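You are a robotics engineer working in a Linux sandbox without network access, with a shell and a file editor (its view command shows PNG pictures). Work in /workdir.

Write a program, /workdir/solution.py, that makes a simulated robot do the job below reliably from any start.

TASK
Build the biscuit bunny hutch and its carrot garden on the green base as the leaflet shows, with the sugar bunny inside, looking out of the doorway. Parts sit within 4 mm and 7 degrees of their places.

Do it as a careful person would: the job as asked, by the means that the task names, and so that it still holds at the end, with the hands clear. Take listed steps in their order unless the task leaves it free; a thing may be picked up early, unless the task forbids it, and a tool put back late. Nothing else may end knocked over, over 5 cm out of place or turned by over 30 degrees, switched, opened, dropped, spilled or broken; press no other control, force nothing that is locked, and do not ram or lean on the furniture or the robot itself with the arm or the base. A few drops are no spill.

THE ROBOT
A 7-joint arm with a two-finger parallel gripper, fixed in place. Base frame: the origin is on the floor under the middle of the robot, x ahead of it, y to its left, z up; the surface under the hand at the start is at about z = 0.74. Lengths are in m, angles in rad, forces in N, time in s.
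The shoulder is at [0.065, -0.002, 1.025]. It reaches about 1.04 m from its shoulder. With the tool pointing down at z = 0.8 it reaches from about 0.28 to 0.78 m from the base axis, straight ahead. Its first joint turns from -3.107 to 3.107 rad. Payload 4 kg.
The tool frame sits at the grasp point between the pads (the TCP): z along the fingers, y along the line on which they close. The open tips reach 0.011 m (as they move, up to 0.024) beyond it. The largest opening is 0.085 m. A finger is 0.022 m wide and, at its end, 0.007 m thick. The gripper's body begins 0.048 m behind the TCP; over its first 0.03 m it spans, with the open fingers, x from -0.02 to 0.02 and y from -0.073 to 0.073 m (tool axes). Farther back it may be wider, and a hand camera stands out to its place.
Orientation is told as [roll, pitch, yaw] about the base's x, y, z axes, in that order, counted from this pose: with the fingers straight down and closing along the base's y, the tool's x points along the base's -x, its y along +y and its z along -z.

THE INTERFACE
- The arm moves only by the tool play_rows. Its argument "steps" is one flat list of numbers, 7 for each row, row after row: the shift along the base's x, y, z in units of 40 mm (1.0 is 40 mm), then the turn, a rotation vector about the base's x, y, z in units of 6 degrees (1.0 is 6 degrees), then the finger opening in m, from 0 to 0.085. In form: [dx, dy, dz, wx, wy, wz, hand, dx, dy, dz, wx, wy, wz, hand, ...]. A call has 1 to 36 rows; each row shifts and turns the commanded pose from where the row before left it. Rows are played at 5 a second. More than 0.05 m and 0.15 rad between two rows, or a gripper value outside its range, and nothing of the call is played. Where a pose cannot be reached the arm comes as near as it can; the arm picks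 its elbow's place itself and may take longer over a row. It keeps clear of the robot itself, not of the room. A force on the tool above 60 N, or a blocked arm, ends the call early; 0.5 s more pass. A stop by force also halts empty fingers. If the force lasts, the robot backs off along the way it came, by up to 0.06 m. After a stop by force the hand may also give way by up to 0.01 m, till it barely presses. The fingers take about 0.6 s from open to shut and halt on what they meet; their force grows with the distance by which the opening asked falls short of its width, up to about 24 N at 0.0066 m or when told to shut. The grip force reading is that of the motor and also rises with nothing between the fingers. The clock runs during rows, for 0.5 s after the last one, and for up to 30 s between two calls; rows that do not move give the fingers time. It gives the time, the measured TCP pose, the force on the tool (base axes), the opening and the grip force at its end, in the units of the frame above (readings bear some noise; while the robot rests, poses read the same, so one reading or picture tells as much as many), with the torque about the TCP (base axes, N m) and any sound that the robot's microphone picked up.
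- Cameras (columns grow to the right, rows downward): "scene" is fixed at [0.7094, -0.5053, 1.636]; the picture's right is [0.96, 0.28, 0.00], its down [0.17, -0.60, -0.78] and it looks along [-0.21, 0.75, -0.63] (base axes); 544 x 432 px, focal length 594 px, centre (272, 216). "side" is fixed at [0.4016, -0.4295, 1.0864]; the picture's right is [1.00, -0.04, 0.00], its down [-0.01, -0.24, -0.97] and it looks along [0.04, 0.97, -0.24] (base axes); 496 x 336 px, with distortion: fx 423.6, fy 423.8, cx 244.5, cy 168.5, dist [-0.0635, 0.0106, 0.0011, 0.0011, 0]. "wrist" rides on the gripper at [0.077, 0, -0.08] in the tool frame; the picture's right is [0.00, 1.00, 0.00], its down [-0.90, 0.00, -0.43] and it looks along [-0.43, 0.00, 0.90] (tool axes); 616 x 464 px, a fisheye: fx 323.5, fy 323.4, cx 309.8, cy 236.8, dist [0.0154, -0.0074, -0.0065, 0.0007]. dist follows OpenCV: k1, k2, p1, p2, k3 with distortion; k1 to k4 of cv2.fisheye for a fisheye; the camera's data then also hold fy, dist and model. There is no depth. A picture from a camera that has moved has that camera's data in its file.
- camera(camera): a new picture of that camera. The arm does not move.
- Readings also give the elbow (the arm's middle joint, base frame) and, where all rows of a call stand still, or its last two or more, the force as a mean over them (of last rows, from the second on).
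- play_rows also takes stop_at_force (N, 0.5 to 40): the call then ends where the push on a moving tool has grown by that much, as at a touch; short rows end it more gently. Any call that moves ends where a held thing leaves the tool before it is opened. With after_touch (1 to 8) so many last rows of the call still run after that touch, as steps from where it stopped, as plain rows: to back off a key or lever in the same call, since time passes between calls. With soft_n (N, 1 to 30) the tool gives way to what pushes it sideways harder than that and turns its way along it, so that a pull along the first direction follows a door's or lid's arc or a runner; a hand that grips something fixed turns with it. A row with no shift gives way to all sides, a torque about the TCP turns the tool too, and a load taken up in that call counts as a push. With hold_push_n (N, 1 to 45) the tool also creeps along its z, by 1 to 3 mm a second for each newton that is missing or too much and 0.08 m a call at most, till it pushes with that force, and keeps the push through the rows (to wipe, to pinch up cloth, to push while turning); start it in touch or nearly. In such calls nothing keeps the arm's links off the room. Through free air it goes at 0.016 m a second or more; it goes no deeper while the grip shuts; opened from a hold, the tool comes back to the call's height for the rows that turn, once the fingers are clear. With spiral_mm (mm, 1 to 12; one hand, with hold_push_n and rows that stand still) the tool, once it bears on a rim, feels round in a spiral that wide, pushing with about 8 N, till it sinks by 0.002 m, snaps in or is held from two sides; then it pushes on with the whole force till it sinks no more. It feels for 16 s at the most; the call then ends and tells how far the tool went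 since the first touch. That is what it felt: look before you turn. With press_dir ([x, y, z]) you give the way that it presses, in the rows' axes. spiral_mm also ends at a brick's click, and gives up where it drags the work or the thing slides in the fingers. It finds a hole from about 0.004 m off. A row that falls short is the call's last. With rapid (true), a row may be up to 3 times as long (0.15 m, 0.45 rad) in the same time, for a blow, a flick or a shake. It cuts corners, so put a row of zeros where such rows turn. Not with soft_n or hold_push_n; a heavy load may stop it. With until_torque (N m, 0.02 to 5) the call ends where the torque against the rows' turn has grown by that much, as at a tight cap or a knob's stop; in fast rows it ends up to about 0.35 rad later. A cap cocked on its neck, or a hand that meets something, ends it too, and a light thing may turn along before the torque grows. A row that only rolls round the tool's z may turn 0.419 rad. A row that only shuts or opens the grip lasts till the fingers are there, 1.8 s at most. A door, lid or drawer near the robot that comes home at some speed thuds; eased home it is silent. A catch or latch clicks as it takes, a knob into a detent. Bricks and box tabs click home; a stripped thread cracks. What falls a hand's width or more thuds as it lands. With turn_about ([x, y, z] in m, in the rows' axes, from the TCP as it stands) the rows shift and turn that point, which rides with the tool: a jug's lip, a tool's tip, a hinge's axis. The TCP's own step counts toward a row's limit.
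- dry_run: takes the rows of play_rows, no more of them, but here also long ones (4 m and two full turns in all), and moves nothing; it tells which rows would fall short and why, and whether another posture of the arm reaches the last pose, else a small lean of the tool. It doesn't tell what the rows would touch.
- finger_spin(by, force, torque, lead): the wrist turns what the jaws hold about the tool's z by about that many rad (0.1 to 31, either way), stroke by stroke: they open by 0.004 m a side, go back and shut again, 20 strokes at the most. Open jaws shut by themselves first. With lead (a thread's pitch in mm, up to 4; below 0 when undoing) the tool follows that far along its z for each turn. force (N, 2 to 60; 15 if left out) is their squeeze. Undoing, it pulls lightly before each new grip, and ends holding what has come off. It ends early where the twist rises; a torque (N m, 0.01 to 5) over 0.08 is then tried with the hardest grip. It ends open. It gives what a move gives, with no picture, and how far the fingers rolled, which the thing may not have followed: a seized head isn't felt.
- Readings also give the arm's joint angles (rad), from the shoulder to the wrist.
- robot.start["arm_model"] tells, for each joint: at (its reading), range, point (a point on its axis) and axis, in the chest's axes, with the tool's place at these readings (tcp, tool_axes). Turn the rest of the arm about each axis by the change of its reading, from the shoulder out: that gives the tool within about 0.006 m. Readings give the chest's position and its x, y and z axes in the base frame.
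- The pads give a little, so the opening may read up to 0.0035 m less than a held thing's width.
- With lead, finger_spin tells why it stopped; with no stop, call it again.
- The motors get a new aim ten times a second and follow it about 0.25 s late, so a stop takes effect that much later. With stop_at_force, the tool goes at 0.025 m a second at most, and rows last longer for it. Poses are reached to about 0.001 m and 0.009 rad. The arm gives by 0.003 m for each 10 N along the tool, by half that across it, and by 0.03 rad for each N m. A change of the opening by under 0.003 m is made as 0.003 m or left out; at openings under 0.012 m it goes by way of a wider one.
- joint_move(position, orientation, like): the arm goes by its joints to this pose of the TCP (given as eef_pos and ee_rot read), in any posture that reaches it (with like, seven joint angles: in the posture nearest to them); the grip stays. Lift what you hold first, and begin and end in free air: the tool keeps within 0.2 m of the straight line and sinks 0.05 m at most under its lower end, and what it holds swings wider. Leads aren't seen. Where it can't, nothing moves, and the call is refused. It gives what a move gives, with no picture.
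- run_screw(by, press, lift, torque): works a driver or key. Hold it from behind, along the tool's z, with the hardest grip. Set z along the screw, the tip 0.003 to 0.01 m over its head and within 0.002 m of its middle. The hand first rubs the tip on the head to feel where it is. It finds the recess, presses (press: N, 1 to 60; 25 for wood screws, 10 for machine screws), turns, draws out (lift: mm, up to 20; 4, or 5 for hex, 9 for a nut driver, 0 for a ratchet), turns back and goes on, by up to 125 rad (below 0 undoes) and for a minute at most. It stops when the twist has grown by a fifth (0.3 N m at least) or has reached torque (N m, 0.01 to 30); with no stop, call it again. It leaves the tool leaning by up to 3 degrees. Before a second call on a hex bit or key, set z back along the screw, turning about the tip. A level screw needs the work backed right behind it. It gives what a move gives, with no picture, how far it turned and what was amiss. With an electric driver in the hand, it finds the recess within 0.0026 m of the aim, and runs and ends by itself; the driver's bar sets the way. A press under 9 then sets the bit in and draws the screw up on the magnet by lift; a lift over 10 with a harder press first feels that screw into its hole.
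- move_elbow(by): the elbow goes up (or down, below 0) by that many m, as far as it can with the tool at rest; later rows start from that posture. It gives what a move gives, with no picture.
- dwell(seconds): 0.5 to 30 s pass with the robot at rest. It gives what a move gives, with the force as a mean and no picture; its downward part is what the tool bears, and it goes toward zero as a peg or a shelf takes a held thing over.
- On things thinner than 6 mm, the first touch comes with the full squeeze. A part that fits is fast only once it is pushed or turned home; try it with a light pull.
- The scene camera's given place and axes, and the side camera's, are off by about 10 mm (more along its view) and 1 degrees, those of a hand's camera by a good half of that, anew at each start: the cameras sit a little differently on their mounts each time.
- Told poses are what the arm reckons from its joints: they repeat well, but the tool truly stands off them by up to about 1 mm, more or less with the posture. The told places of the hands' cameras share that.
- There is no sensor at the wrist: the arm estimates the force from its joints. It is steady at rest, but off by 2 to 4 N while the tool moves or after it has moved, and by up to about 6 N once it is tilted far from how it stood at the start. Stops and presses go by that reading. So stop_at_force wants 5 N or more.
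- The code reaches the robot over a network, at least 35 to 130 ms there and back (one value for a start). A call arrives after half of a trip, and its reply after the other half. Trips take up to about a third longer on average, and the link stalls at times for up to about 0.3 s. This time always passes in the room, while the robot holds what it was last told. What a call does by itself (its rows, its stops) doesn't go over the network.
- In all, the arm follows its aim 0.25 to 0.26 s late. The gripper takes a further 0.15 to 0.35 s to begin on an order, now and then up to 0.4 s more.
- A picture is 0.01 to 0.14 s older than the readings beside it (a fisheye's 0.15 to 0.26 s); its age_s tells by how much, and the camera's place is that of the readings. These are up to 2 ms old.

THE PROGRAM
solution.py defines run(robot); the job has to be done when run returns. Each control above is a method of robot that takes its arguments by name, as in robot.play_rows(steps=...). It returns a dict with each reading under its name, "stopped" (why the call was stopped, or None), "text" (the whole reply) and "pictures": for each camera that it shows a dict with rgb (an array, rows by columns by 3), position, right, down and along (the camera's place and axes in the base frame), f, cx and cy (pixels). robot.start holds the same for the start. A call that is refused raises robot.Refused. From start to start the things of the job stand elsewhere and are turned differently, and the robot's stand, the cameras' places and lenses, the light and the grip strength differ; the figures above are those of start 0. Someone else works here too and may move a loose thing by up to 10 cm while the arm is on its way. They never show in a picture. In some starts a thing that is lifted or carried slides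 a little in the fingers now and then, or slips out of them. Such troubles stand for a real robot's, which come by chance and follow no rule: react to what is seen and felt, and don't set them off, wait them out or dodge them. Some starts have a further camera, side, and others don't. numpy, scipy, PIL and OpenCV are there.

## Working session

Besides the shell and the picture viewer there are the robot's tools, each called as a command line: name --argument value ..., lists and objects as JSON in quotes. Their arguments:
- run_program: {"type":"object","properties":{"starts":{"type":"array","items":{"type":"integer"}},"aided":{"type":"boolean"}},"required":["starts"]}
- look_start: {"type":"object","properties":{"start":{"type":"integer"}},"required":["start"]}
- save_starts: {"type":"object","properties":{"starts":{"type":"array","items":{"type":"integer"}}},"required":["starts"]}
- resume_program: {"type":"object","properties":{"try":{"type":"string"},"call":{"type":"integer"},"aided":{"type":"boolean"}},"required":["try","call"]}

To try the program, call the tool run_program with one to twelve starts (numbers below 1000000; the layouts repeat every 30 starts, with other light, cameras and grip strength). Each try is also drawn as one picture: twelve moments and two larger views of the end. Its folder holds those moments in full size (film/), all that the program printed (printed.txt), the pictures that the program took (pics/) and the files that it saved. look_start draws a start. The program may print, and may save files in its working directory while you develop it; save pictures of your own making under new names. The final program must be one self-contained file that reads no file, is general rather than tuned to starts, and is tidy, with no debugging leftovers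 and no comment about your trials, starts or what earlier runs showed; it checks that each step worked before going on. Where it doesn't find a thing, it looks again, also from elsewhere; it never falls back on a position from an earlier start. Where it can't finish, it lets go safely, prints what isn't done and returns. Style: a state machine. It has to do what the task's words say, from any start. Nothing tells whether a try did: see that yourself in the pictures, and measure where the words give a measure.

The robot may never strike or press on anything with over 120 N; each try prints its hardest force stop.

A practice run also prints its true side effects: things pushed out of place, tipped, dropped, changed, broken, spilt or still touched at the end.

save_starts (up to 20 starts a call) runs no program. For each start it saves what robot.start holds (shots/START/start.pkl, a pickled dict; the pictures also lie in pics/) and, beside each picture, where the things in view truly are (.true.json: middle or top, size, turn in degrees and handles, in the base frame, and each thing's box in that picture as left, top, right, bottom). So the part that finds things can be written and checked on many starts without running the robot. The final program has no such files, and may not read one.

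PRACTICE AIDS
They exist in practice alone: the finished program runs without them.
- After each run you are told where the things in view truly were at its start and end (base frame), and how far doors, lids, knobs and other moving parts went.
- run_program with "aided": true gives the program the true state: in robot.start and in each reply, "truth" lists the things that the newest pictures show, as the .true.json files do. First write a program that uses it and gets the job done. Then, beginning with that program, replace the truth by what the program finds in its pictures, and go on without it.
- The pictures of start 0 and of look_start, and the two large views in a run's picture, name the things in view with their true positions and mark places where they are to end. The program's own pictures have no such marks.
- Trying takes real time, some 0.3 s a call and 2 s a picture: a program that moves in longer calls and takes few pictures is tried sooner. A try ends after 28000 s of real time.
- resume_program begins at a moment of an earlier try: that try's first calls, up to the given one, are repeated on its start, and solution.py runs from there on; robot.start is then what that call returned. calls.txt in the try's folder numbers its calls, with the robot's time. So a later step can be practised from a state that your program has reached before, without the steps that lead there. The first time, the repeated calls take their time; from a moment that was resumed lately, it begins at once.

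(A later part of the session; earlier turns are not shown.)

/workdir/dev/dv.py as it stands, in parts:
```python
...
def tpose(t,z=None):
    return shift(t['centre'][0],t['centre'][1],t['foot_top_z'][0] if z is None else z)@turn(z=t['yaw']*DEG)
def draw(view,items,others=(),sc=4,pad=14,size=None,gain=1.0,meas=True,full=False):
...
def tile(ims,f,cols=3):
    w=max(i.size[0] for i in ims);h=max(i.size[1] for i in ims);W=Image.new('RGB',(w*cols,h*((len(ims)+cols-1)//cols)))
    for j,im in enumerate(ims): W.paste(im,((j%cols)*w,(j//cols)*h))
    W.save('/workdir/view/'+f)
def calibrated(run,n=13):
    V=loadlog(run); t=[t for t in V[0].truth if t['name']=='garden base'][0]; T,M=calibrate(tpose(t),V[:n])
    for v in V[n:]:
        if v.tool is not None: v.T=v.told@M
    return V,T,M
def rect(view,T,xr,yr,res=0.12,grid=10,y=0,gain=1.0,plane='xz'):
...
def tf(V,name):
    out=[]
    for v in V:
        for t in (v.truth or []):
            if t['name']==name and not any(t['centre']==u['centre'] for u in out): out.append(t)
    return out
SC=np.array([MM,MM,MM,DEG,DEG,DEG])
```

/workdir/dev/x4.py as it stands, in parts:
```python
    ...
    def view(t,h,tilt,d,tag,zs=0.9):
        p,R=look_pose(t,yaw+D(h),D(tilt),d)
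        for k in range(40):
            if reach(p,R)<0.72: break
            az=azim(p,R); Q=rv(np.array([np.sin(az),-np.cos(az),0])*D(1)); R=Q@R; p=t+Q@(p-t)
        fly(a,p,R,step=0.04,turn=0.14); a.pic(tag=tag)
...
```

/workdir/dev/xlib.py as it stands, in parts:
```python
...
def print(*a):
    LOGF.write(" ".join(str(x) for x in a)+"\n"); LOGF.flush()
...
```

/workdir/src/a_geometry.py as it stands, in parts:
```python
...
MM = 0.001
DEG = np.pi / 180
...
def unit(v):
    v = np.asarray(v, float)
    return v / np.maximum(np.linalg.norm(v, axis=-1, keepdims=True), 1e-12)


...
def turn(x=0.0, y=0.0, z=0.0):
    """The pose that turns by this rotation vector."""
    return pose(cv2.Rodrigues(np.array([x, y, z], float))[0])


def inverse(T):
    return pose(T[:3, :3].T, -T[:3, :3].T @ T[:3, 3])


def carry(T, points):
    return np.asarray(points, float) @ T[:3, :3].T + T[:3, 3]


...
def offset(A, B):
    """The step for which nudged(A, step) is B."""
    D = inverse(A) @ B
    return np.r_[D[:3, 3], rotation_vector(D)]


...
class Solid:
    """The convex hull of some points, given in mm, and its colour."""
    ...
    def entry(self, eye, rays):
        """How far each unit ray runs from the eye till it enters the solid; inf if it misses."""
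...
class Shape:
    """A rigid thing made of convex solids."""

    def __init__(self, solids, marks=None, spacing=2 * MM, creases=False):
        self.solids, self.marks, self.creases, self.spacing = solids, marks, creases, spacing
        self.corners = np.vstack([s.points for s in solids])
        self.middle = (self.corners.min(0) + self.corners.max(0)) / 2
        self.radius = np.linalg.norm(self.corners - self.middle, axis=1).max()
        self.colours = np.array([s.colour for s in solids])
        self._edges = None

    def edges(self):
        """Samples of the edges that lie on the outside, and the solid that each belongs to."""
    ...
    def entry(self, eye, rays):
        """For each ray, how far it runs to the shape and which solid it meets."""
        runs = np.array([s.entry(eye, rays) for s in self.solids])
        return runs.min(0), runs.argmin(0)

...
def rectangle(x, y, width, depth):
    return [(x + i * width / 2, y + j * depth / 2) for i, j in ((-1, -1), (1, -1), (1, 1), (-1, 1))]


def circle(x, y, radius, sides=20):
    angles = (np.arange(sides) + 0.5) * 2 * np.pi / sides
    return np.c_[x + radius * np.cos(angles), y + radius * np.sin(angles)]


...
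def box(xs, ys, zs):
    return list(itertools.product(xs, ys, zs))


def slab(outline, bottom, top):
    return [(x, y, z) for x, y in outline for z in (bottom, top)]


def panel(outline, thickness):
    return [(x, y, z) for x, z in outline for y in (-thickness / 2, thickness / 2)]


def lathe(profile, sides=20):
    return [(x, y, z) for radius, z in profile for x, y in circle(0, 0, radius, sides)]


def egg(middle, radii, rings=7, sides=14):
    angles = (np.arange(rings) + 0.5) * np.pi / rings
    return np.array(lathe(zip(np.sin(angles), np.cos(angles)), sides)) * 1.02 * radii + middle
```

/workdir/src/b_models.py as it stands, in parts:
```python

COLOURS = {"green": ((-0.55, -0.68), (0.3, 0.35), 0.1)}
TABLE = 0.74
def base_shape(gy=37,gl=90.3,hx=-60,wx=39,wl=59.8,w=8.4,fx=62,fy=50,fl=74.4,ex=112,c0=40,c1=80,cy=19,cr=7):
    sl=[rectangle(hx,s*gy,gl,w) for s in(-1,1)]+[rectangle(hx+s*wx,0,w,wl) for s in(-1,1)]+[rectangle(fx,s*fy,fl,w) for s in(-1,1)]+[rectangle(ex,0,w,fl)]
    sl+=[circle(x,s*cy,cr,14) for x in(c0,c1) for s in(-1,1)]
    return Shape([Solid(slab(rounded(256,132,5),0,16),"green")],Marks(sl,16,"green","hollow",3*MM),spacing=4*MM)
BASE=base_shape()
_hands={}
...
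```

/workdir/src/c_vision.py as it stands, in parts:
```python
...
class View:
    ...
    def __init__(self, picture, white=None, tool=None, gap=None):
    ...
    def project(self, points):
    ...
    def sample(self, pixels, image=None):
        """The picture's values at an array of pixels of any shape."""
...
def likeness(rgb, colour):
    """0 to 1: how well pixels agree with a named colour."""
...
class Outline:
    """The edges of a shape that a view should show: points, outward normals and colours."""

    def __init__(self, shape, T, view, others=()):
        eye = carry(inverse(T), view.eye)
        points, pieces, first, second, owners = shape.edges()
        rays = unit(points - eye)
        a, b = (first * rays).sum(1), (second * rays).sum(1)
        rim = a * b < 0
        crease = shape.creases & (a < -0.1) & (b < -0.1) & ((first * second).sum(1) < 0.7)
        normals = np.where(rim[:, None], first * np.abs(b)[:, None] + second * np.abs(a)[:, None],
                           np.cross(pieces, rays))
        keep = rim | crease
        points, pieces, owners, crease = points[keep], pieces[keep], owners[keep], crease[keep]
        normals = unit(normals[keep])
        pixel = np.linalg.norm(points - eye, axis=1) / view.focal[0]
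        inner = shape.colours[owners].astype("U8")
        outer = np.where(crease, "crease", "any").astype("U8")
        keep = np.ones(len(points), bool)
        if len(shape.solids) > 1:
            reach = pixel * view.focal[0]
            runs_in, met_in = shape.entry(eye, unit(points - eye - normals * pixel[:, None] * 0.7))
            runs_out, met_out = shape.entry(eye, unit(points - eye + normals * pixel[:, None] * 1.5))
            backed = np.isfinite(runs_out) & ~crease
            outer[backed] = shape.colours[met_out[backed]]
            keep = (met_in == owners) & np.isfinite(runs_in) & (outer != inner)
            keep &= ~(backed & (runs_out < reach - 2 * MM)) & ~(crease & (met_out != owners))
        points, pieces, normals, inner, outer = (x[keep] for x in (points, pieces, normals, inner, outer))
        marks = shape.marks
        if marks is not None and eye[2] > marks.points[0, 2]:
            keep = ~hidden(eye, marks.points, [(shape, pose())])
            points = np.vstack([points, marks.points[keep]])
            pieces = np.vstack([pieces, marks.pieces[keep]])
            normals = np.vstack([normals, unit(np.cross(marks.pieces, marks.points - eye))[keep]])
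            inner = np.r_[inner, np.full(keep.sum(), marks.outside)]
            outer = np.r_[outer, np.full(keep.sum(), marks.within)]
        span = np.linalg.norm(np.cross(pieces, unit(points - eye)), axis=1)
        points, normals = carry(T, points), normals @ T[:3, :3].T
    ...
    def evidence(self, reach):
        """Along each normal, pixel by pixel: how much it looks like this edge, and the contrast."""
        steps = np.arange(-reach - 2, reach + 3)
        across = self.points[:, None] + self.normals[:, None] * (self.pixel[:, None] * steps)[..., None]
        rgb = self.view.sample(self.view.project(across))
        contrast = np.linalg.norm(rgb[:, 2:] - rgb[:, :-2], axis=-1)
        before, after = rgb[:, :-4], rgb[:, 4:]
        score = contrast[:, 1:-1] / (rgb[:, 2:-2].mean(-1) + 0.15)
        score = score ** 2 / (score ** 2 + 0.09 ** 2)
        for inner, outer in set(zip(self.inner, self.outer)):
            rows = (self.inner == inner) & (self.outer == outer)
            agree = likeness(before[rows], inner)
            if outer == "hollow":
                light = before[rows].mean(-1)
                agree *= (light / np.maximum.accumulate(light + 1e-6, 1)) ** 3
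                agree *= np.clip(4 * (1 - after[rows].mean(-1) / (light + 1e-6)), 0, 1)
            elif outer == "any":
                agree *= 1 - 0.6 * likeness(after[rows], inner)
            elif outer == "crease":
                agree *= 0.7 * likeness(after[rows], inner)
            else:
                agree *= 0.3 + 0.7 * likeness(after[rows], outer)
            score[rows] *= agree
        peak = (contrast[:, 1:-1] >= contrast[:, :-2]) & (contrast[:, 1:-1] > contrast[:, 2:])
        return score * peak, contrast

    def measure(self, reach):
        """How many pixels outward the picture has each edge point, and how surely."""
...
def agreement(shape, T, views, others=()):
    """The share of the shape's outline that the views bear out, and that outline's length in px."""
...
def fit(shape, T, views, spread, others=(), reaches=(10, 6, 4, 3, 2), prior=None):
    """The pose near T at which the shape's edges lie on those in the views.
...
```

View /workdir/view/a.png

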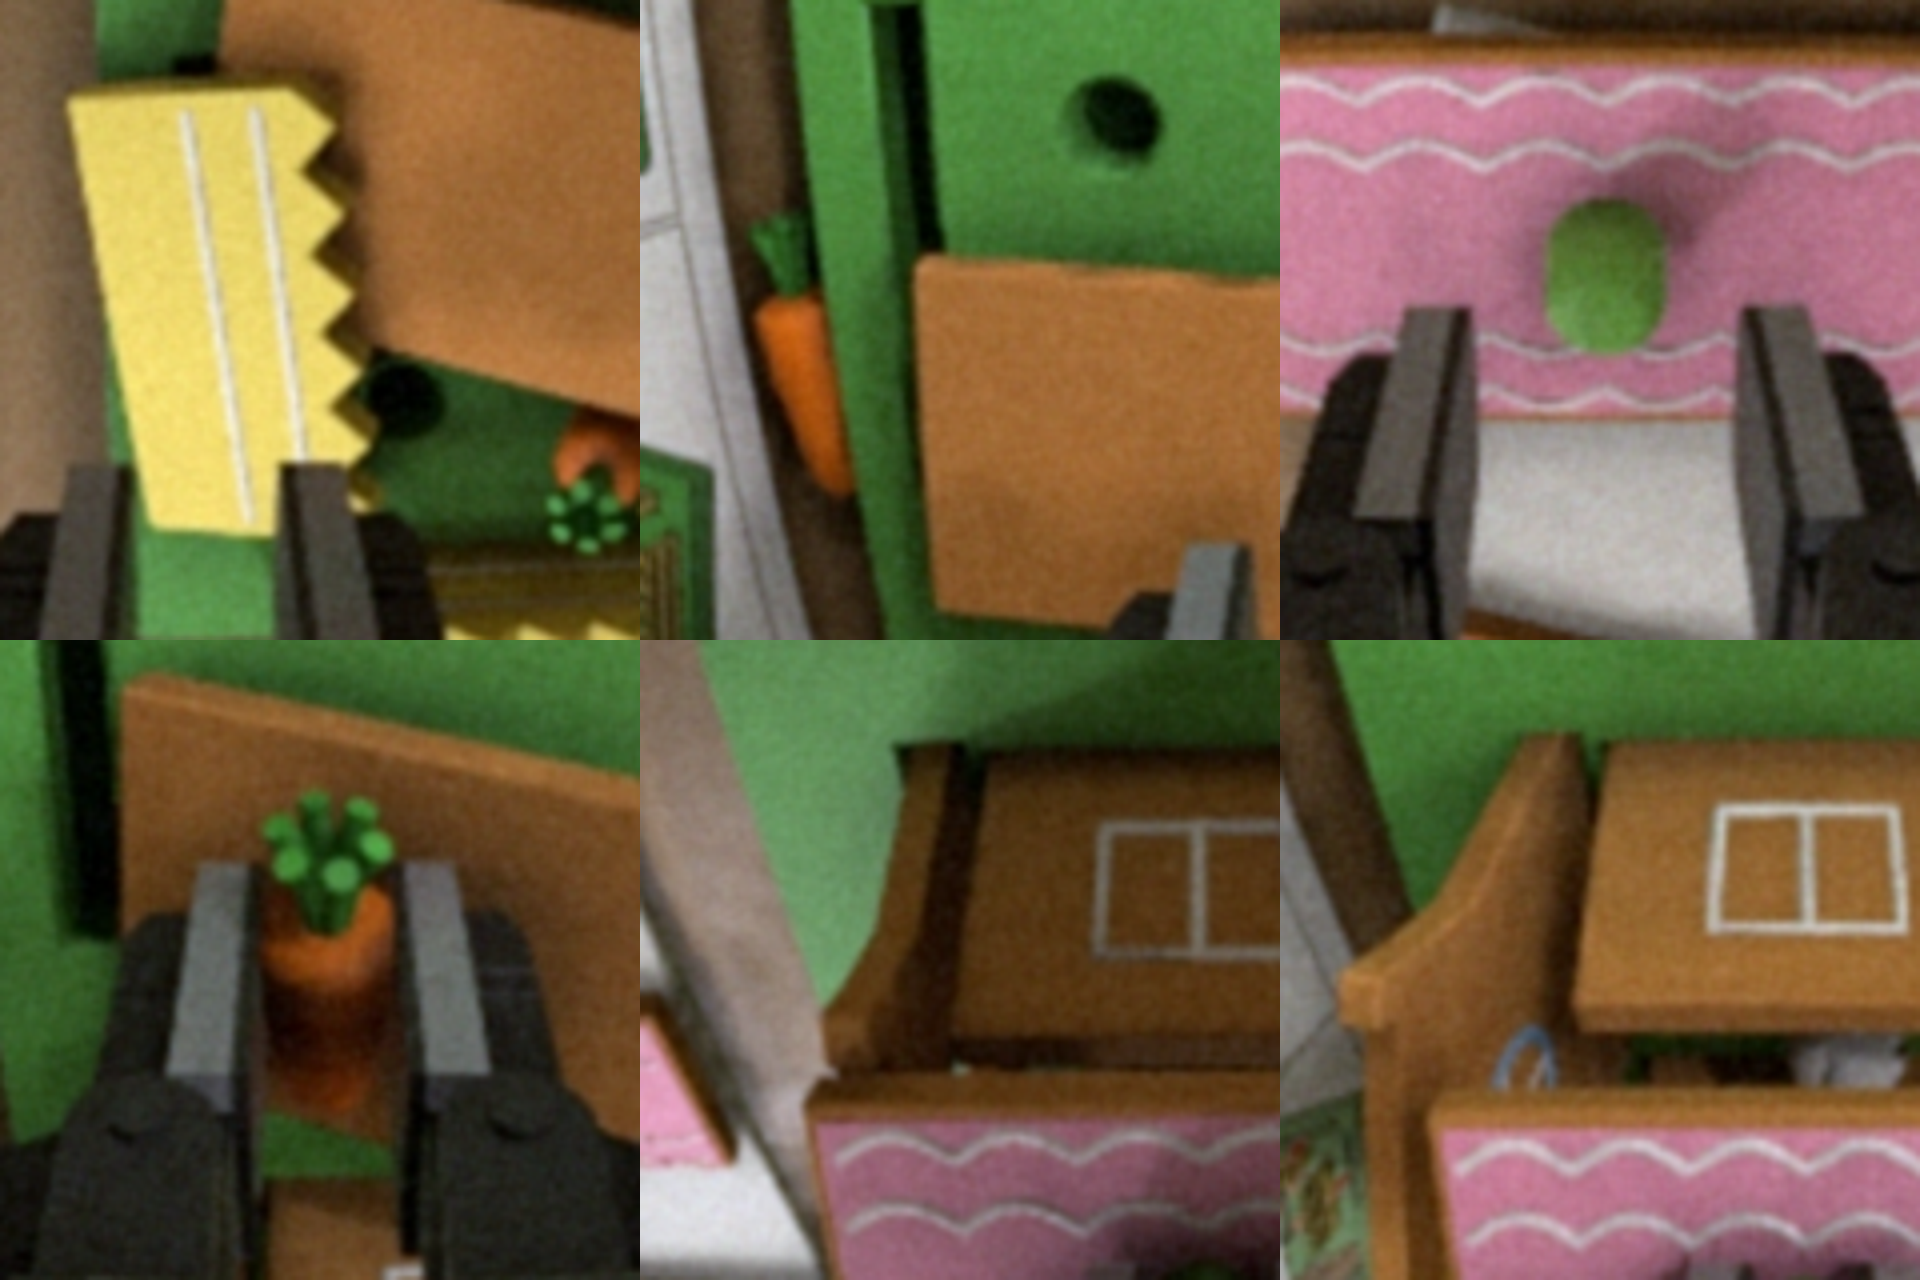

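```bash
cd /workdir && python - <<'E'
s=open('src/c_vision.py').read()
a=s.index("    def __init__(self, shape, T, view, others=()):\n        eye = carry(inverse(T), view.eye)")
b=s.index("        marks = shape.marks\n")
new='''    def __init__(self, shape, T, view, others=()):
        eye = carry(inverse(T), view.eye)
        points, pieces, first, second, owners = shape.edges()
        rays = unit(points - eye)
        a, b = (first * rays).sum(1), (second * rays).sum(1)
        rim = a * b < 0
        keep = rim | (shape.creases & (a < -0.05) & (b < -0.05) & ((first * second).sum(1) < 0.75))
        normals = np.where(rim[:, None], first * np.abs(b)[:, None] + second * np.abs(a)[:, None],
                           np.cross(pieces, rays))
        points, pieces, owners, rim, normals = (x[keep] for x in (points, pieces, owners, rim, unit(normals)))
        inner = shape.colours[owners]
        outer = np.where(rim, "any", inner)
        if len(shape.solids) > 1:
            depth = np.linalg.norm(points - eye, axis=1)
            aside = normals * depth[:, None] / view.focal[0] * 0.8
            runs, met = shape.entry(eye, unit(np.vstack([points - aside, points + aside]) - eye))
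            (runs_in, runs_out), (met_in, met_out) = runs.reshape(2, -1), met.reshape(2, -1)
            inner = shape.colours[met_in]
            outer = np.where(np.isfinite(runs_out), shape.colours[met_out], "any")
            keep = np.isfinite(runs_in) & (np.minimum(runs_in, runs_out) > depth - 3 * MM)
            keep &= np.where(inner != outer, (met_in == owners) | (met_out == owners),
                             (met_in == owners) & np.where(rim, runs_out > depth + 4 * MM, met_out == owners))
            points, pieces, normals, inner, outer = (x[keep] for x in (points, pieces, normals, inner, outer))
'''
s=s[:a]+new+s[b:]
s=s.replace('''            elif outer == "crease":
                agree *= 0.7 * likeness(after[rows], inner)
''','''            elif outer == inner:
                agree *= 0.7 * likeness(after[rows], inner)
''')
open('src/c_vision.py','w').write(s)
s=open('src/a_geometry.py').read()
s=s.replace("self.colours = np.array([s.colour for s in solids])",'self.colours = np.array([s.colour for s in solids], "U8")')
s=s.replace("spacing=2 * MM, creases=False","spacing=2 * MM, creases=True")
open('src/a_geometry.py','w').write(s)
s=open('src/b_models.py').read()
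s=s.replace('''COLOURS = {"green": ((-0.55, -0.68), (0.3, 0.35), 0.1)}''','''COLOURS = {"green": ((-0.55, -0.68), (0.3, 0.35), 0.1),
"biscuit":((0.47,-0.6),(0.17,0.3),0.08),"orange":((0.8,-0.9),(0.25,0.45),0.08),"yellow":((0.1,-0.8),(0.15,0.4),0.1),"pink":((0.4,0.15),(0.2,0.2),0.15),
"wafer":((0.27,-0.55),(0.13,0.25),0.2),"cocoa":((0.35,-0.25),(0.25,0.35),0.03),"lime":((-0.3,-0.75),(0.25,0.4),0.06),"leaf":((-0.65,-0.6),(0.45,0.5),0.04),"white":((0,0),(0.2,0.25),0.25),"wood":((0.22,-0.35),(0.12,0.2),0.1)}''')
s=s.replace("spacing=4*MM)\nBASE","spacing=4*MM,creases=False)\nBASE")
open('src/b_models.py','w').write(s)
E
cat > dev/models.py <<'E'
def gable(door=False,w=44,peak=96,ang=32.5,s0=56,s1=62,h=6.5,zf=45,t=6,dw=18.5,dz=59):
    d=np.array([np.cos(ang*DEG),-np.sin(ang*DEG)]); n=np.array([-d[1],d[0]]); P=np.array([0,peak]); root=P+d*s0
    both=lambda pts:[pts,[(-x,z) for x,z in pts]]
    top=[root,root-n*8]; parts=[[P,*top,*[(-x,z) for x,z in top]]]+both([root+n*h,P+d*s1+n*h,(w,zf),root-n*14])
    if door:
        parts+=both([(dw,0),(w,0),(w,dz+3),(dw,dz+3)])+both([(dw,dz-dw),(dw*.85,dz-dw*.47),(dw,dz+3)])+both([(dw*.85,dz-dw*.47),(dw*.47,dz-dw*.12),(dw,dz+3)])+both([(dw*.47,dz-dw*.12),(0,dz),(0,dz+3),(dw,dz+3)])
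    else: parts+=[rectangle(0,31,2*w,62)]
    return Shape([Solid(panel(p,t),'biscuit') for p in parts])
def wall(w=58,h=60,t=6): return Shape([Solid(panel(rectangle(0,h/2,w,h),t),'biscuit')])
def fence(w=72,h=38,v=32,t=6.6):
    p=w/6
    return Shape([Solid(panel(rectangle(0,v/2,w,v),t),'yellow')]+[Solid(panel([(x-p/2,v-1),(x-p/2,v),(x,h),(x+p/2,v),(x+p/2,v-1)],t),'yellow') for x in (np.arange(6)-2.5)*p])
def roof(w=54,l=98,t=6,b=1.5,ti=0.6,r=7.3,r1=7.2,zs=18,r2=5.5,z2=21.5,h=23):
    return Shape([Solid(slab(rectangle(0,0,w,l),0,t),'biscuit'),Solid(slab(rectangle(0,0,w-2*b,l-2*b),t-1,t+ti),'pink'),Solid(lathe([(r,t),(r1,zs),(r2,z2),(2.5,h)],16),'lime')],spacing=2.5*MM)
def roll(r=6.3,l=90,pitch=11.5,rw=3,dr=0.15,y0=0):
    cuts=np.r_[-l/2,np.repeat(y0+(np.arange(7)-3)*pitch,2)+np.tile([-rw/2,rw/2],7),l/2]
    return Shape([Solid([(x,y,z) for x,z in circle(0,0,r+dr*(i%2),12) for y in cuts[i:i+2]],('wafer','cocoa')[i%2]) for i in range(15)],spacing=3*MM)
def carrot(r0=4,r1=5.6,r2=7.3,z2=27,r3=7.3,z3=33,r4=5,z4=35,l0=2.5,l1=5,h=47):
    return Shape([Solid(lathe([(r0,0),(r1,12),(r2,z2),(r3,z3),(r4,z4)],16),'orange'),Solid(lathe([(l0,z4-1),(l1,h-1),(l1-1.5,h)],8),'leaf')],creases=False)
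def bunny(r0=11.5,r1=13.1,z1=9,r2=12,z2=16,r3=7,z3=24,hy=-2.5,hz=29.5,hr=9,hrz=8.5,ex=4.3,ey=0,ez=43,ew=3.2,et=2,eh=8.5,ty=13,tz=9,tr=4,ix=4,iy=-9.8,iz=31.5,ir=1.3,ny=-11.5,nz=28.5,nr=1.3):
    S=[Solid(lathe([(r0,0),(r0*.35+r1*.65+.1,z1/2),(r1,z1),(r2,z2),((r2+r3)/2+.7,(z2+z3)/2),(r3,z3)]),'white'),Solid(egg((0,hy,hz),(hr,hr,hrz)),'white'),Solid(egg((0,ty,tz),(tr,tr,tr),4,8),'white'),Solid(egg((0,ny,nz),(nr,nr,nr),3,6),'pink')]
    for s in(-1,1): S+=[Solid(egg((s*ex,ey,ez),(ew,et,eh),6,8),'white'),Solid(egg((s*ix,iy,iz),(ir,ir,ir),3,6),'dark')]
    return Shape(S,creases=False)
def resid(shape,T,views,others=(),reach=2):
    c=0;n=0
    for v in views:
        o=Outline(shape,T,v,others)
        if len(o.span):
            m,s=o.measure(reach); c+=(o.span*s*np.exp(-0.5*(m/0.9)**2)).sum(); n+=o.span.sum()
    return c/max(n,1)
def tune(make,params,cases,steps=(1.0,0.5,0.25),rounds=2):
    """cases: [T,views,spread,others,kw]"""
    import inspect
    P={k:v.default for k,v in inspect.signature(make).parameters.items() if k in params}; P.update(params if isinstance(params,dict) else {})
    def score(P,refit=False):
        tot=0
        for c in cases:
            S=make(**P,**c[4]); T=fit(S,c[0],c[1],c[2],c[3],reaches=(3,2) if refit else (2,))
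            if refit: c[0]=T
            tot+=resid(S,T,c[1],c[3])
        return tot/len(cases)
    for st in steps:
        for r in range(rounds):
            best=score(P,True); best=score(P)
            for k in P:
                sc=[score({**P,k:P[k]+d}) for d in(-st,st)]
                den=2*best-sc[0]-sc[1]
                d=np.clip(0.5*st*(sc[1]-sc[0])/den,-st,st) if den>0 else st*np.sign(sc[1]-sc[0])
                new=score({**P,k:P[k]+d})
                if new>best: P[k]+=d; best=new
        print(st,round(best,3),{k:round(float(v),2) for k,v in P.items()},flush=True)
    return P
E
cat > dev/t7.py <<'E'
exec(open('/workdir/dev/dv.py').read()); exec(open('/workdir/dev/models.py').read())
V,B,M=calibrated('007_start3')
sp=np.array([3,3,2,2,2,3])*SC
ims=[]
for name,S,idx in [('window gable',gable(),[13,14,15,16]),('doorway gable',gable(True),[17,18,19,20]),('biscuit wall',wall(),[21,22,23]),('biscuit roof',roof(),[24,25,26]),('wafer roll',roll(),[30,31]),('sugar bunny',bunny(),range(32,40)),('marzipan carrot',carrot(),range(40,44))]:
    vs=[V[i] for i in idx]; ts=tf(V,name); t=min(ts,key=lambda t:np.linalg.norm(vs[0].project(np.array(t['centre']))-vs[0].centre))
    T0=tpose(t,t['centre'][2] if 'roll' in name else None); t0=time.time(); T=fit(S,T0,vs,sp if 'roll' not in name else np.array([3,3,2,8,.1,3])*SC); print(name,offset(T0,T)/SC,agreement(S,T,vs),'%.2fs'%(time.time()-t0))
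    ims+=[draw(v,[(S,T)],size=440,pad=8) for v in vs[::2 if 'bunny' in name else 1][:4 if 'bunny' in name else 2]]
tile(ims,'a.png',4)
E
python dev/t7.py
```

```text
window gable [-0.6  -0.39 -0.26  0.09  0.03  0.16] (np.float64(0.4718357069066888), np.float64(2296.797180366936)) 0.04s
doorway gable [-0.87 -1.25  0.41 -0.49  0.22  0.12] (np.float64(0.413922143577504), np.float64(2543.7122717590105)) 0.06s
biscuit wall [-0.48  0.88  0.2   0.71  0.11  0.29] (np.float64(0.4721354502898511), np.float64(1457.555806785495)) 0.02s
biscuit roof [-0.07 -1.03  1.01 -0.19  0.06  0.21] (np.float64(0.361670174874694), np.float64(3649.984307448585)) 0.04s
wafer roll [-0.08  0.66  1.65  1.21 -0.   -0.24] (np.float64(0.31603424884298015), np.float64(1303.8481433888091)) 0.04s
sugar bunny [-0.11 -0.67  0.52 -0.59 -0.05 -1.67] (np.float64(0.4327967939130854), np.float64(1988.3690992371432)) 0.09s
marzipan carrot [ 0.62 -0.96  0.6   0.09  0.23 -1.45] (np.float64(0.42249207378038556), np.float64(746.2419232319719)) 0.03s
```

View /workdir/view/a.png

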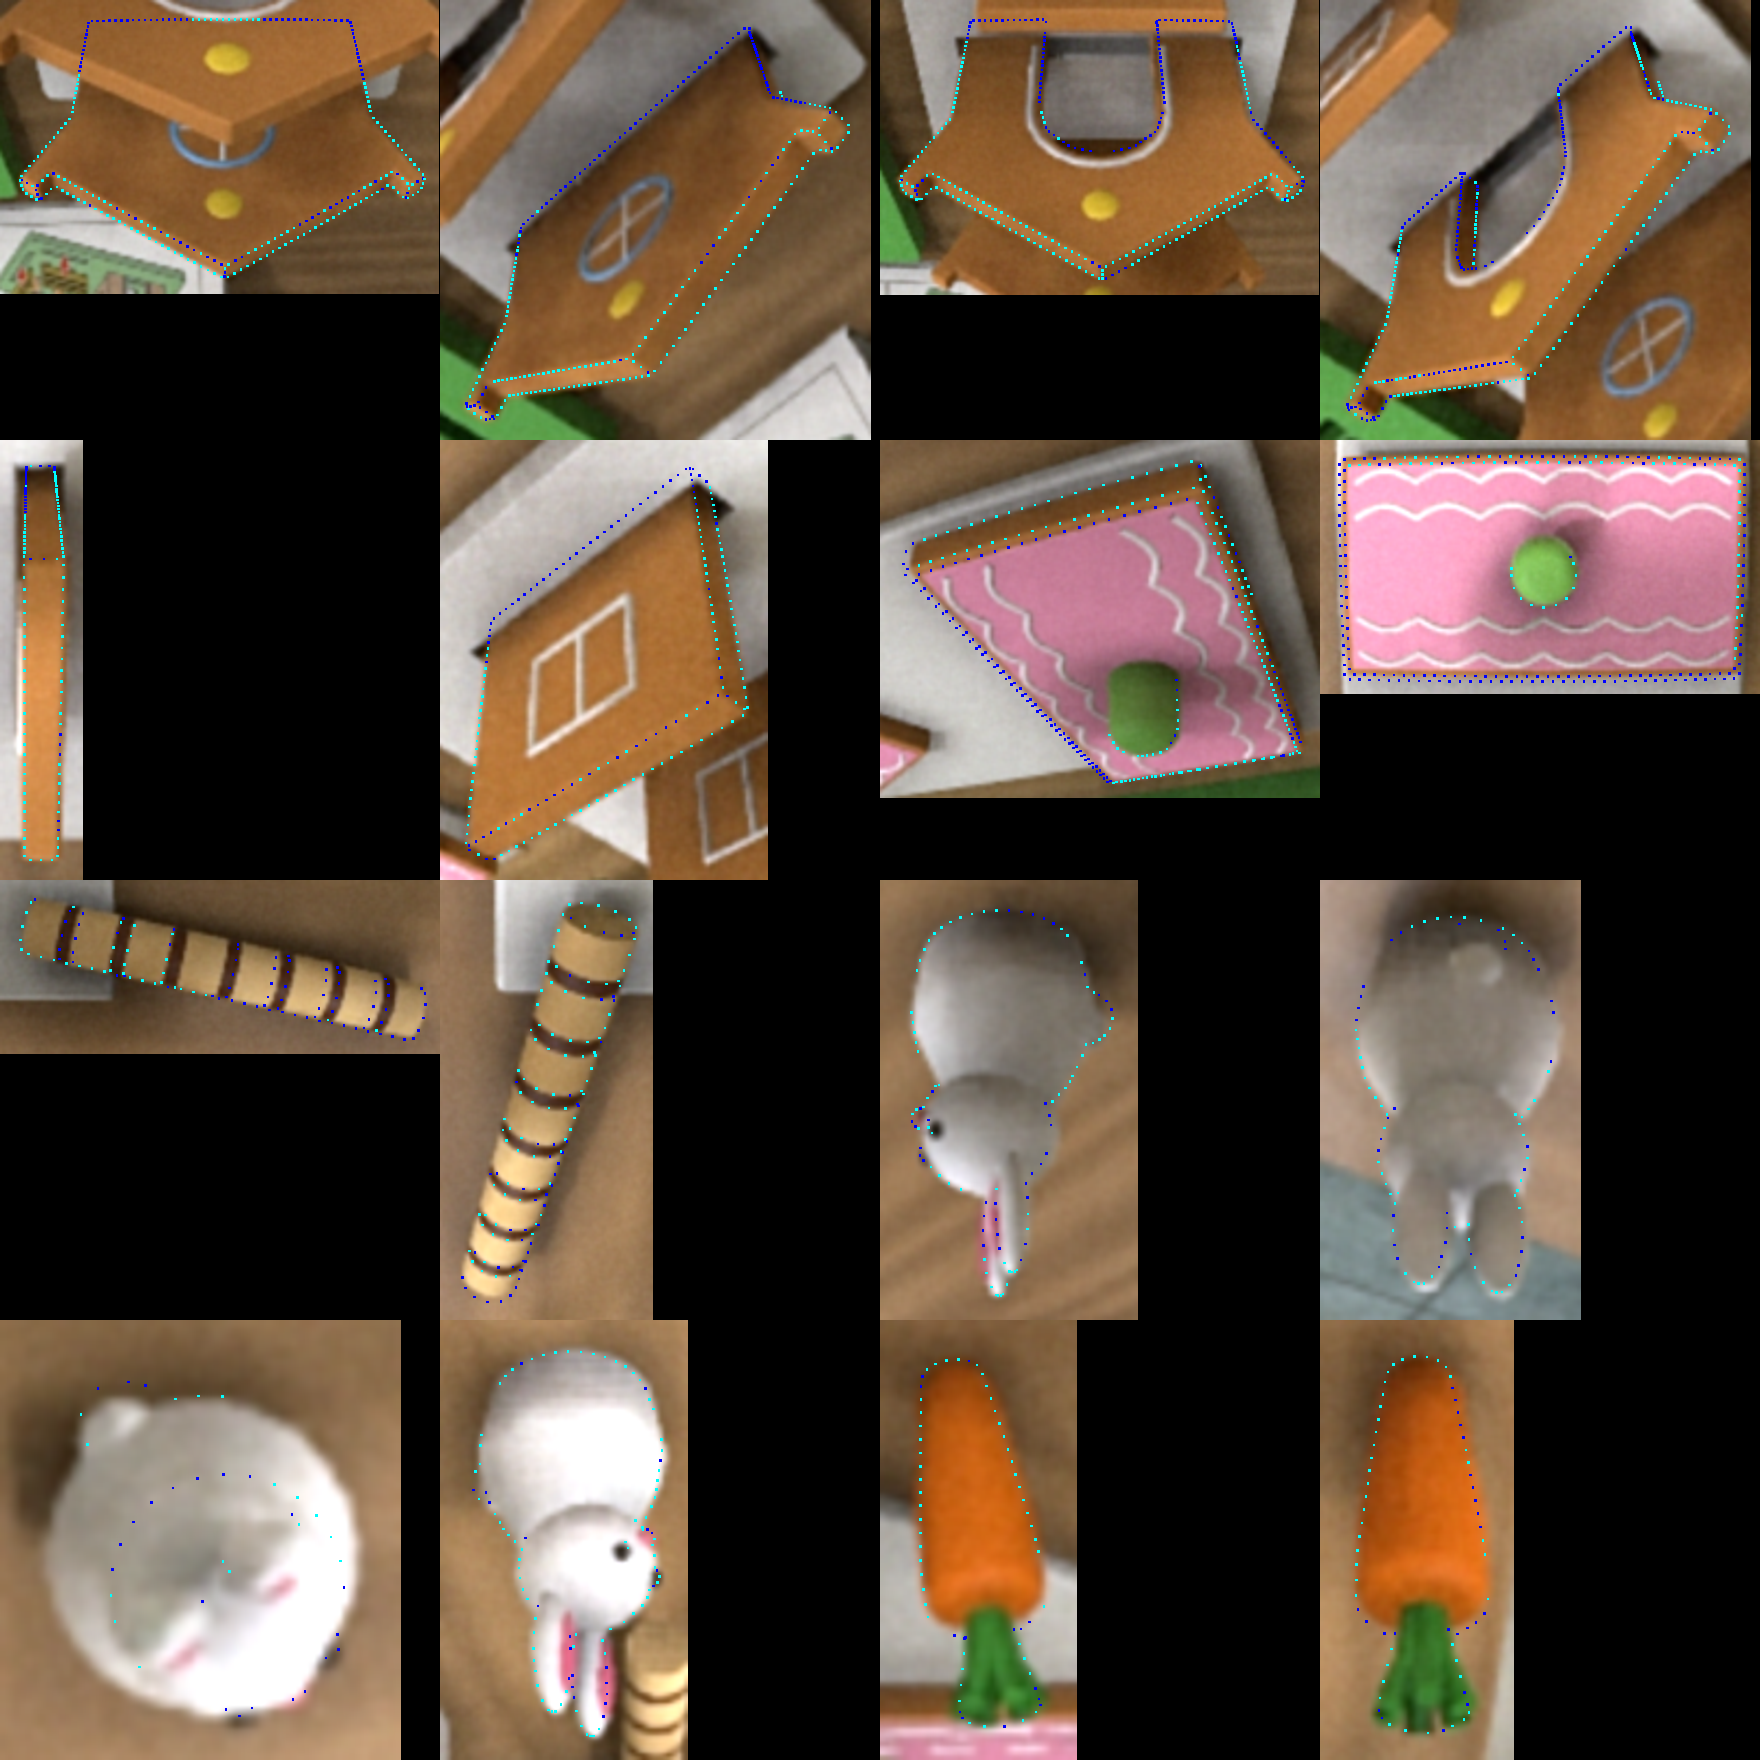

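```bash
cd /workdir && python - <<'E'
s=open('src/c_vision.py').read()
old=s[s.index("            keep = np.isfinite(runs_in) & (np.minimum"):s.index("            points, pieces, normals, inner, outer = (x[keep] for x in (points, pieces, normals, inner, outer))\n        marks")]
new='''            own_in, own_out = (met_in == owners) & np.isfinite(runs_in), (met_out == owners) & np.isfinite(runs_out)
            keep = (own_in | (own_out & (np.abs(runs_in - depth) < 2 * MM))) & (own_out | (runs_out > depth - 2 * MM))
            keep &= (inner != outer) | (own_in & np.where(rim, runs_out > depth + 4 * MM, own_out))
'''
s=s.replace(old,new); open('src/c_vision.py','w').write(s)
E
cat > dev/t8.py <<'E'
exec(open('/workdir/dev/dv.py').read()); exec(open('/workdir/dev/models.py').read())
V,B,M=calibrated('007_start3'); V5,B5,M5=calibrated('009_start5'); V4,B4,M4=calibrated('009_start14')
def tt(V,name,i,k=None):
    ts=[t for t in V[i].truth if t['name']==name]
    t=min(ts,key=lambda t:np.linalg.norm(V[i].project(np.array(t['centre']))-V[i].centre)); return tpose(t,t['centre'][2] if 'roll' in name else None)
sp=np.array([3,3,1,2,2,3])*SC
which=sys.argv[1]
if which=='a':
    G,Dg=gable(),gable(True); Tg,Td=tt(V,'window gable',14),tt(V,'doorway gable',18)
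    rack=(Shape([Solid(box((-60,60),(-180,30),(-4,8)),'white')]),Tg)
    Tw=tt(V,'biscuit wall',22)
    cases=[[Tg,[V[i] for i in(13,14,15,16,17,18,19,20)],sp,[(Dg,Td),rack],{}],[Td,[V[i] for i in(13,14,15,16,17,18,19,20,22,23)],sp,[(G,Tg),rack,(wall(),Tw)],dict(door=True)],
      [tt(V5,'window gable',39),[V5[i] for i in(30,35,36,39,44,48)],sp,[(BASE,B5)],{}]]
    tune(gable,['w','peak','ang','s0','s1','h','zf','t'],cases)
    tune(wall,['w','h','t'],[[Tw,[V[i] for i in(17,18,19,20,21,22,23)],sp,[(Dg,Td),rack],{}],[tt(V5,'biscuit wall',31),[V5[i] for i in(22,25,31)],sp,[],{}]])
    tune(roof,dict(w=53,l=96,t=6,b=1.2,ti=0.6,r=7.3,r1=7.2,zs=18,r2=5.5,z2=21.5,h=23),[[tt(V,'biscuit roof',24),V[24:27],sp,[],{}],[tt(V,'biscuit roof',27),V[27:30],sp,[],{}]])
else:
    tune(roll,dict(r=6.3,l=89,pitch=11.5,rw=2.5,y0=0),[[tt(V,'wafer roll',30),V[30:32],np.array([3,3,2,8,.1,3])*SC,[],{}],[tt(V5,'wafer roll',76),[V5[i] for i in(3,6,11,76,77)],np.array([3,3,2,8,.1,3])*SC,[],{}]])
    tune(carrot,['r0','r1','r2','z2','r3','z3','r4','z4','l0','l1','h'],[[tt(V,'marzipan carrot',40),V[40:44],sp*[1,1,.3,1,1,.01],[],{}]])
    tune(fence,['w','h','v','t'],[[tt(V5,'sugar fence',112),[V5[i] for i in(4,5,6,12,112,113)],sp,[],{}],[tt(V5,'sugar fence',121),[V5[i] for i in(4,5,6,12,112,113,115,121)],sp,[],{}]])
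    tune(bunny,['r0','r1','z1','r2','z2','r3','z3','hy','hz','hr','hrz','ex','ey','ez','ew','et','eh','ty','tz','tr'],[[tt(V,'sugar bunny',32),V[32:40],sp*[1,1,.3,.3,.3,.3],[],{}]])
E
(python dev/t8.py a > /tmp/a.txt 2>&1 &) ; time python dev/t8.py b; sleep 20; cat /tmp/a.txt
```

```text
1.0 0.299 {'r': 6.36, 'l': 88.0, 'pitch': 11.54, 'rw': 3.07, 'y0': 0.01}
0.5 0.343 {'r': 6.54, 'l': 87.0, 'pitch': 12.04, 'rw': 3.07, 'y0': -0.62}
0.25 0.35 {'r': 6.58, 'l': 87.5, 'pitch': 12.02, 'rw': 3.07, 'y0': -1.0}
1.0 0.445 {'r0': 3.85, 'r1': 6.34, 'r2': 7.19, 'z2': 27.35, 'r3': 6.71, 'z3': 32.71, 'r4': 3.65, 'z4': 34.83, 'l0': 2.09, 'l1': 5.4, 'h': 47.02}
0.5 0.46 {'r0': 3.94, 'r1': 6.24, 'r2': 7.45, 'z2': 26.86, 'r3': 6.81, 'z3': 32.68, 'r4': 3.67, 'z4': 34.83, 'l0': 2.09, 'l1': 5.4, 'h': 47.02}
0.25 0.461 {'r0': 4.0, 'r1': 6.24, 'r2': 7.45, 'z2': 26.79, 'r3': 6.85, 'z3': 32.68, 'r4': 3.67, 'z4': 34.83, 'l0': 1.96, 'l1': 5.39, 'h': 47.02}
1.0 0.475 {'w': 71.47, 'h': 37.0, 'v': 32.89, 't': 6.31}
0.5 0.476 {'w': 71.36, 'h': 37.0, 'v': 32.89, 't': 6.31}
0.25 0.476 {'w': 71.25, 'h': 36.96, 'v': 32.79, 't': 6.3}
1.0 0.427 {'r0': 11.91, 'r1': 13.36, 'z1': 11.0, 'r2': 11.67, 'z2': 16.02, 'r3': 6.25, 'z3': 24.0, 'hy': -2.5, 'hz': 29.73, 'hr': 9.09, 'hrz': 8.5, 'ex': 4.3, 'ey': -0.35, 'ez': 42.68, 'ew': 3.75, 'et': 0.14, 'eh': 8.95, 'ty': 12.0, 'tz': 10.22, 'tr': 3.19}
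0.5 0.438 {'r0': 11.96, 'r1': 13.3, 'z1': 11.5, 'r2': 11.6, 'z2': 16.14, 'r3': 6.25, 'z3': 24.06, 'hy': -2.5, 'hz': 29.61, 'hr': 9.18, 'hrz': 8.3, 'ex': 4.26, 'ey': -0.35, 'ez': 43.18, 'ew': 3.91, 'et': 0.14, 'eh': 8.93, 'ty': 12.0, 'tz': 9.22, 'tr': 3.19}
0.25 0.438 {'r0': 12.03, 'r1': 13.3, 'z1': 11.59, 'r2': 11.59, 'z2': 16.14, 'r3': 6.24, 'z3': 24.1, 'hy': -2.5, 'hz': 29.61, 'hr': 9.28, 'hrz': 8.3, 'ex': 4.26, 'ey': -0.37, 'ez': 43.18, 'ew': 3.91, 'et': 0.14, 'eh': 8.91, 'ty': 12.0, 'tz': 9.19, 'tr': 3.19}
1.0 0.348 {'w': 43.73, 'peak': 95.0, 'ang': 32.12, 's0': 55.97, 's1': 61.77, 'h': 6.31, 'zf': 45.0, 't': 5.66}
0.5 0.349 {'w': 43.83, 'peak': 95.0, 'ang': 31.9, 's0': 55.94, 's1': 61.77, 'h': 6.05, 'zf': 45.5, 't': 5.66}
0.25 0.35 {'w': 43.94, 'peak': 94.98, 'ang': 31.9, 's0': 55.99, 's1': 61.8, 'h': 6.05, 'zf': 45.48, 't': 5.64}
1.0 0.479 {'w': 57.37, 'h': 58.0, 't': 6.24}
0.5 0.484 {'w': 57.34, 'h': 57.48, 't': 6.31}
0.25 0.487 {'w': 57.45, 'h': 57.34, 't': 6.31}
1.0 0.339 {'w': 53.17, 'l': 97.0, 't': 6.0, 'b': 1.37, 'ti': 1.11, 'r': 7.39, 'r1': 7.39, 'zs': 19.0, 'r2': 5.59, 'z2': 21.9, 'h': 23.87}
0.5 0.342 {'w': 53.11, 'l': 97.01, 't': 6.0, 'b': 1.37, 'ti': 1.11, 'r': 7.39, 'r1': 7.41, 'zs': 19.29, 'r2': 5.96, 'z2': 21.9, 'h': 23.37}
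0.25 0.345 {'w': 53.05, 'l': 96.9, 't': 5.94, 'b': 1.39, 'ti': 1.12, 'r': 7.48, 'r1': 7.41, 'zs': 19.29, 'r2': 5.96, 'z2': 21.9, 'h': 23.37}
real	0m44.295s
user	0m42.338s
sys	0m1.601s
```

```bash
cd /workdir && cat > dev/t9.py <<'E'
exec(open('/workdir/dev/dv.py').read()); exec(open('/workdir/dev/models.py').read())
V,B,M=calibrated('007_start3'); V5,B5,M5=calibrated('009_start5')
def tt(V,name,i,k=None):
    ts=[t for t in V[i].truth if t['name']==name]
    t=min(ts,key=lambda t:np.linalg.norm(V[i].project(np.array(t['centre']))-V[i].centre)); return tpose(t,t['centre'][2] if 'roll' in name else None)
ims=[]
T=tt(V5,'wafer roll',76)@turn(z=np.pi/2)
for i in (76,11,6): ims.append(rect(V5[i],T,(-52,52),(-10,10),res=0.06,y=6.5,plane='xy',grid=5))
T=tt(V,'wafer roll',30)@turn(z=np.pi/2)
for i in (30,31): ims.append(rect(V[i],T,(-52,52),(-10,10),res=0.06,y=6.5,plane='xy',grid=5))
tile(ims,'a.png',1)
S=bunny(r0=12,r1=13.3,z1=11.5,r2=11.6,z2=16.2,r3=6.3,z3=24,hz=29.6,hr=9.2,hrz=8.3,ew=3.8,et=1.6,eh=8.5,ey=-.4,ty=12,tz=9.3,tr=3.2)
T=fit(S,tt(V,'sugar bunny',32),V[32:40],np.array([3,3,.3,.5,.5,.3])*SC)
ims=[draw(v,[(S,T)],size=440,pad=5) for v in V[32:40]]
tile(ims,'b.png',4)
# darkest points -> eyes
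P=np.mgrid[-8:8:.25,-14:-5:.25,26:36:.25].reshape(3,-1).T*MM; acc=0;n=0
nr=unit(P-np.array([0,-2.5,29.6])*MM)
for v in V[32:40]:
    W=carry(T,P); vis=(unit(carry(inverse(T),v.eye)-P)*nr).sum(1)>0.1
    acc=acc+vis*v.sample(v.project(W)).mean(1); n=n+vis
sc=np.where(n>=2,acc/np.maximum(n,1),9)
for s in(-1,1):
    k=np.argsort(np.where(P[:,0]*s>0,sc,9))[:15]; print(P[k].mean(0)/MM,sc[k[0]],n[k[0]])
E
python dev/t9.py
```

```text
[-4.62 -9.7  31.58] 0.2892022728919983 2
[  4.   -10.88  32.32] 0.35135164856910706 4
```

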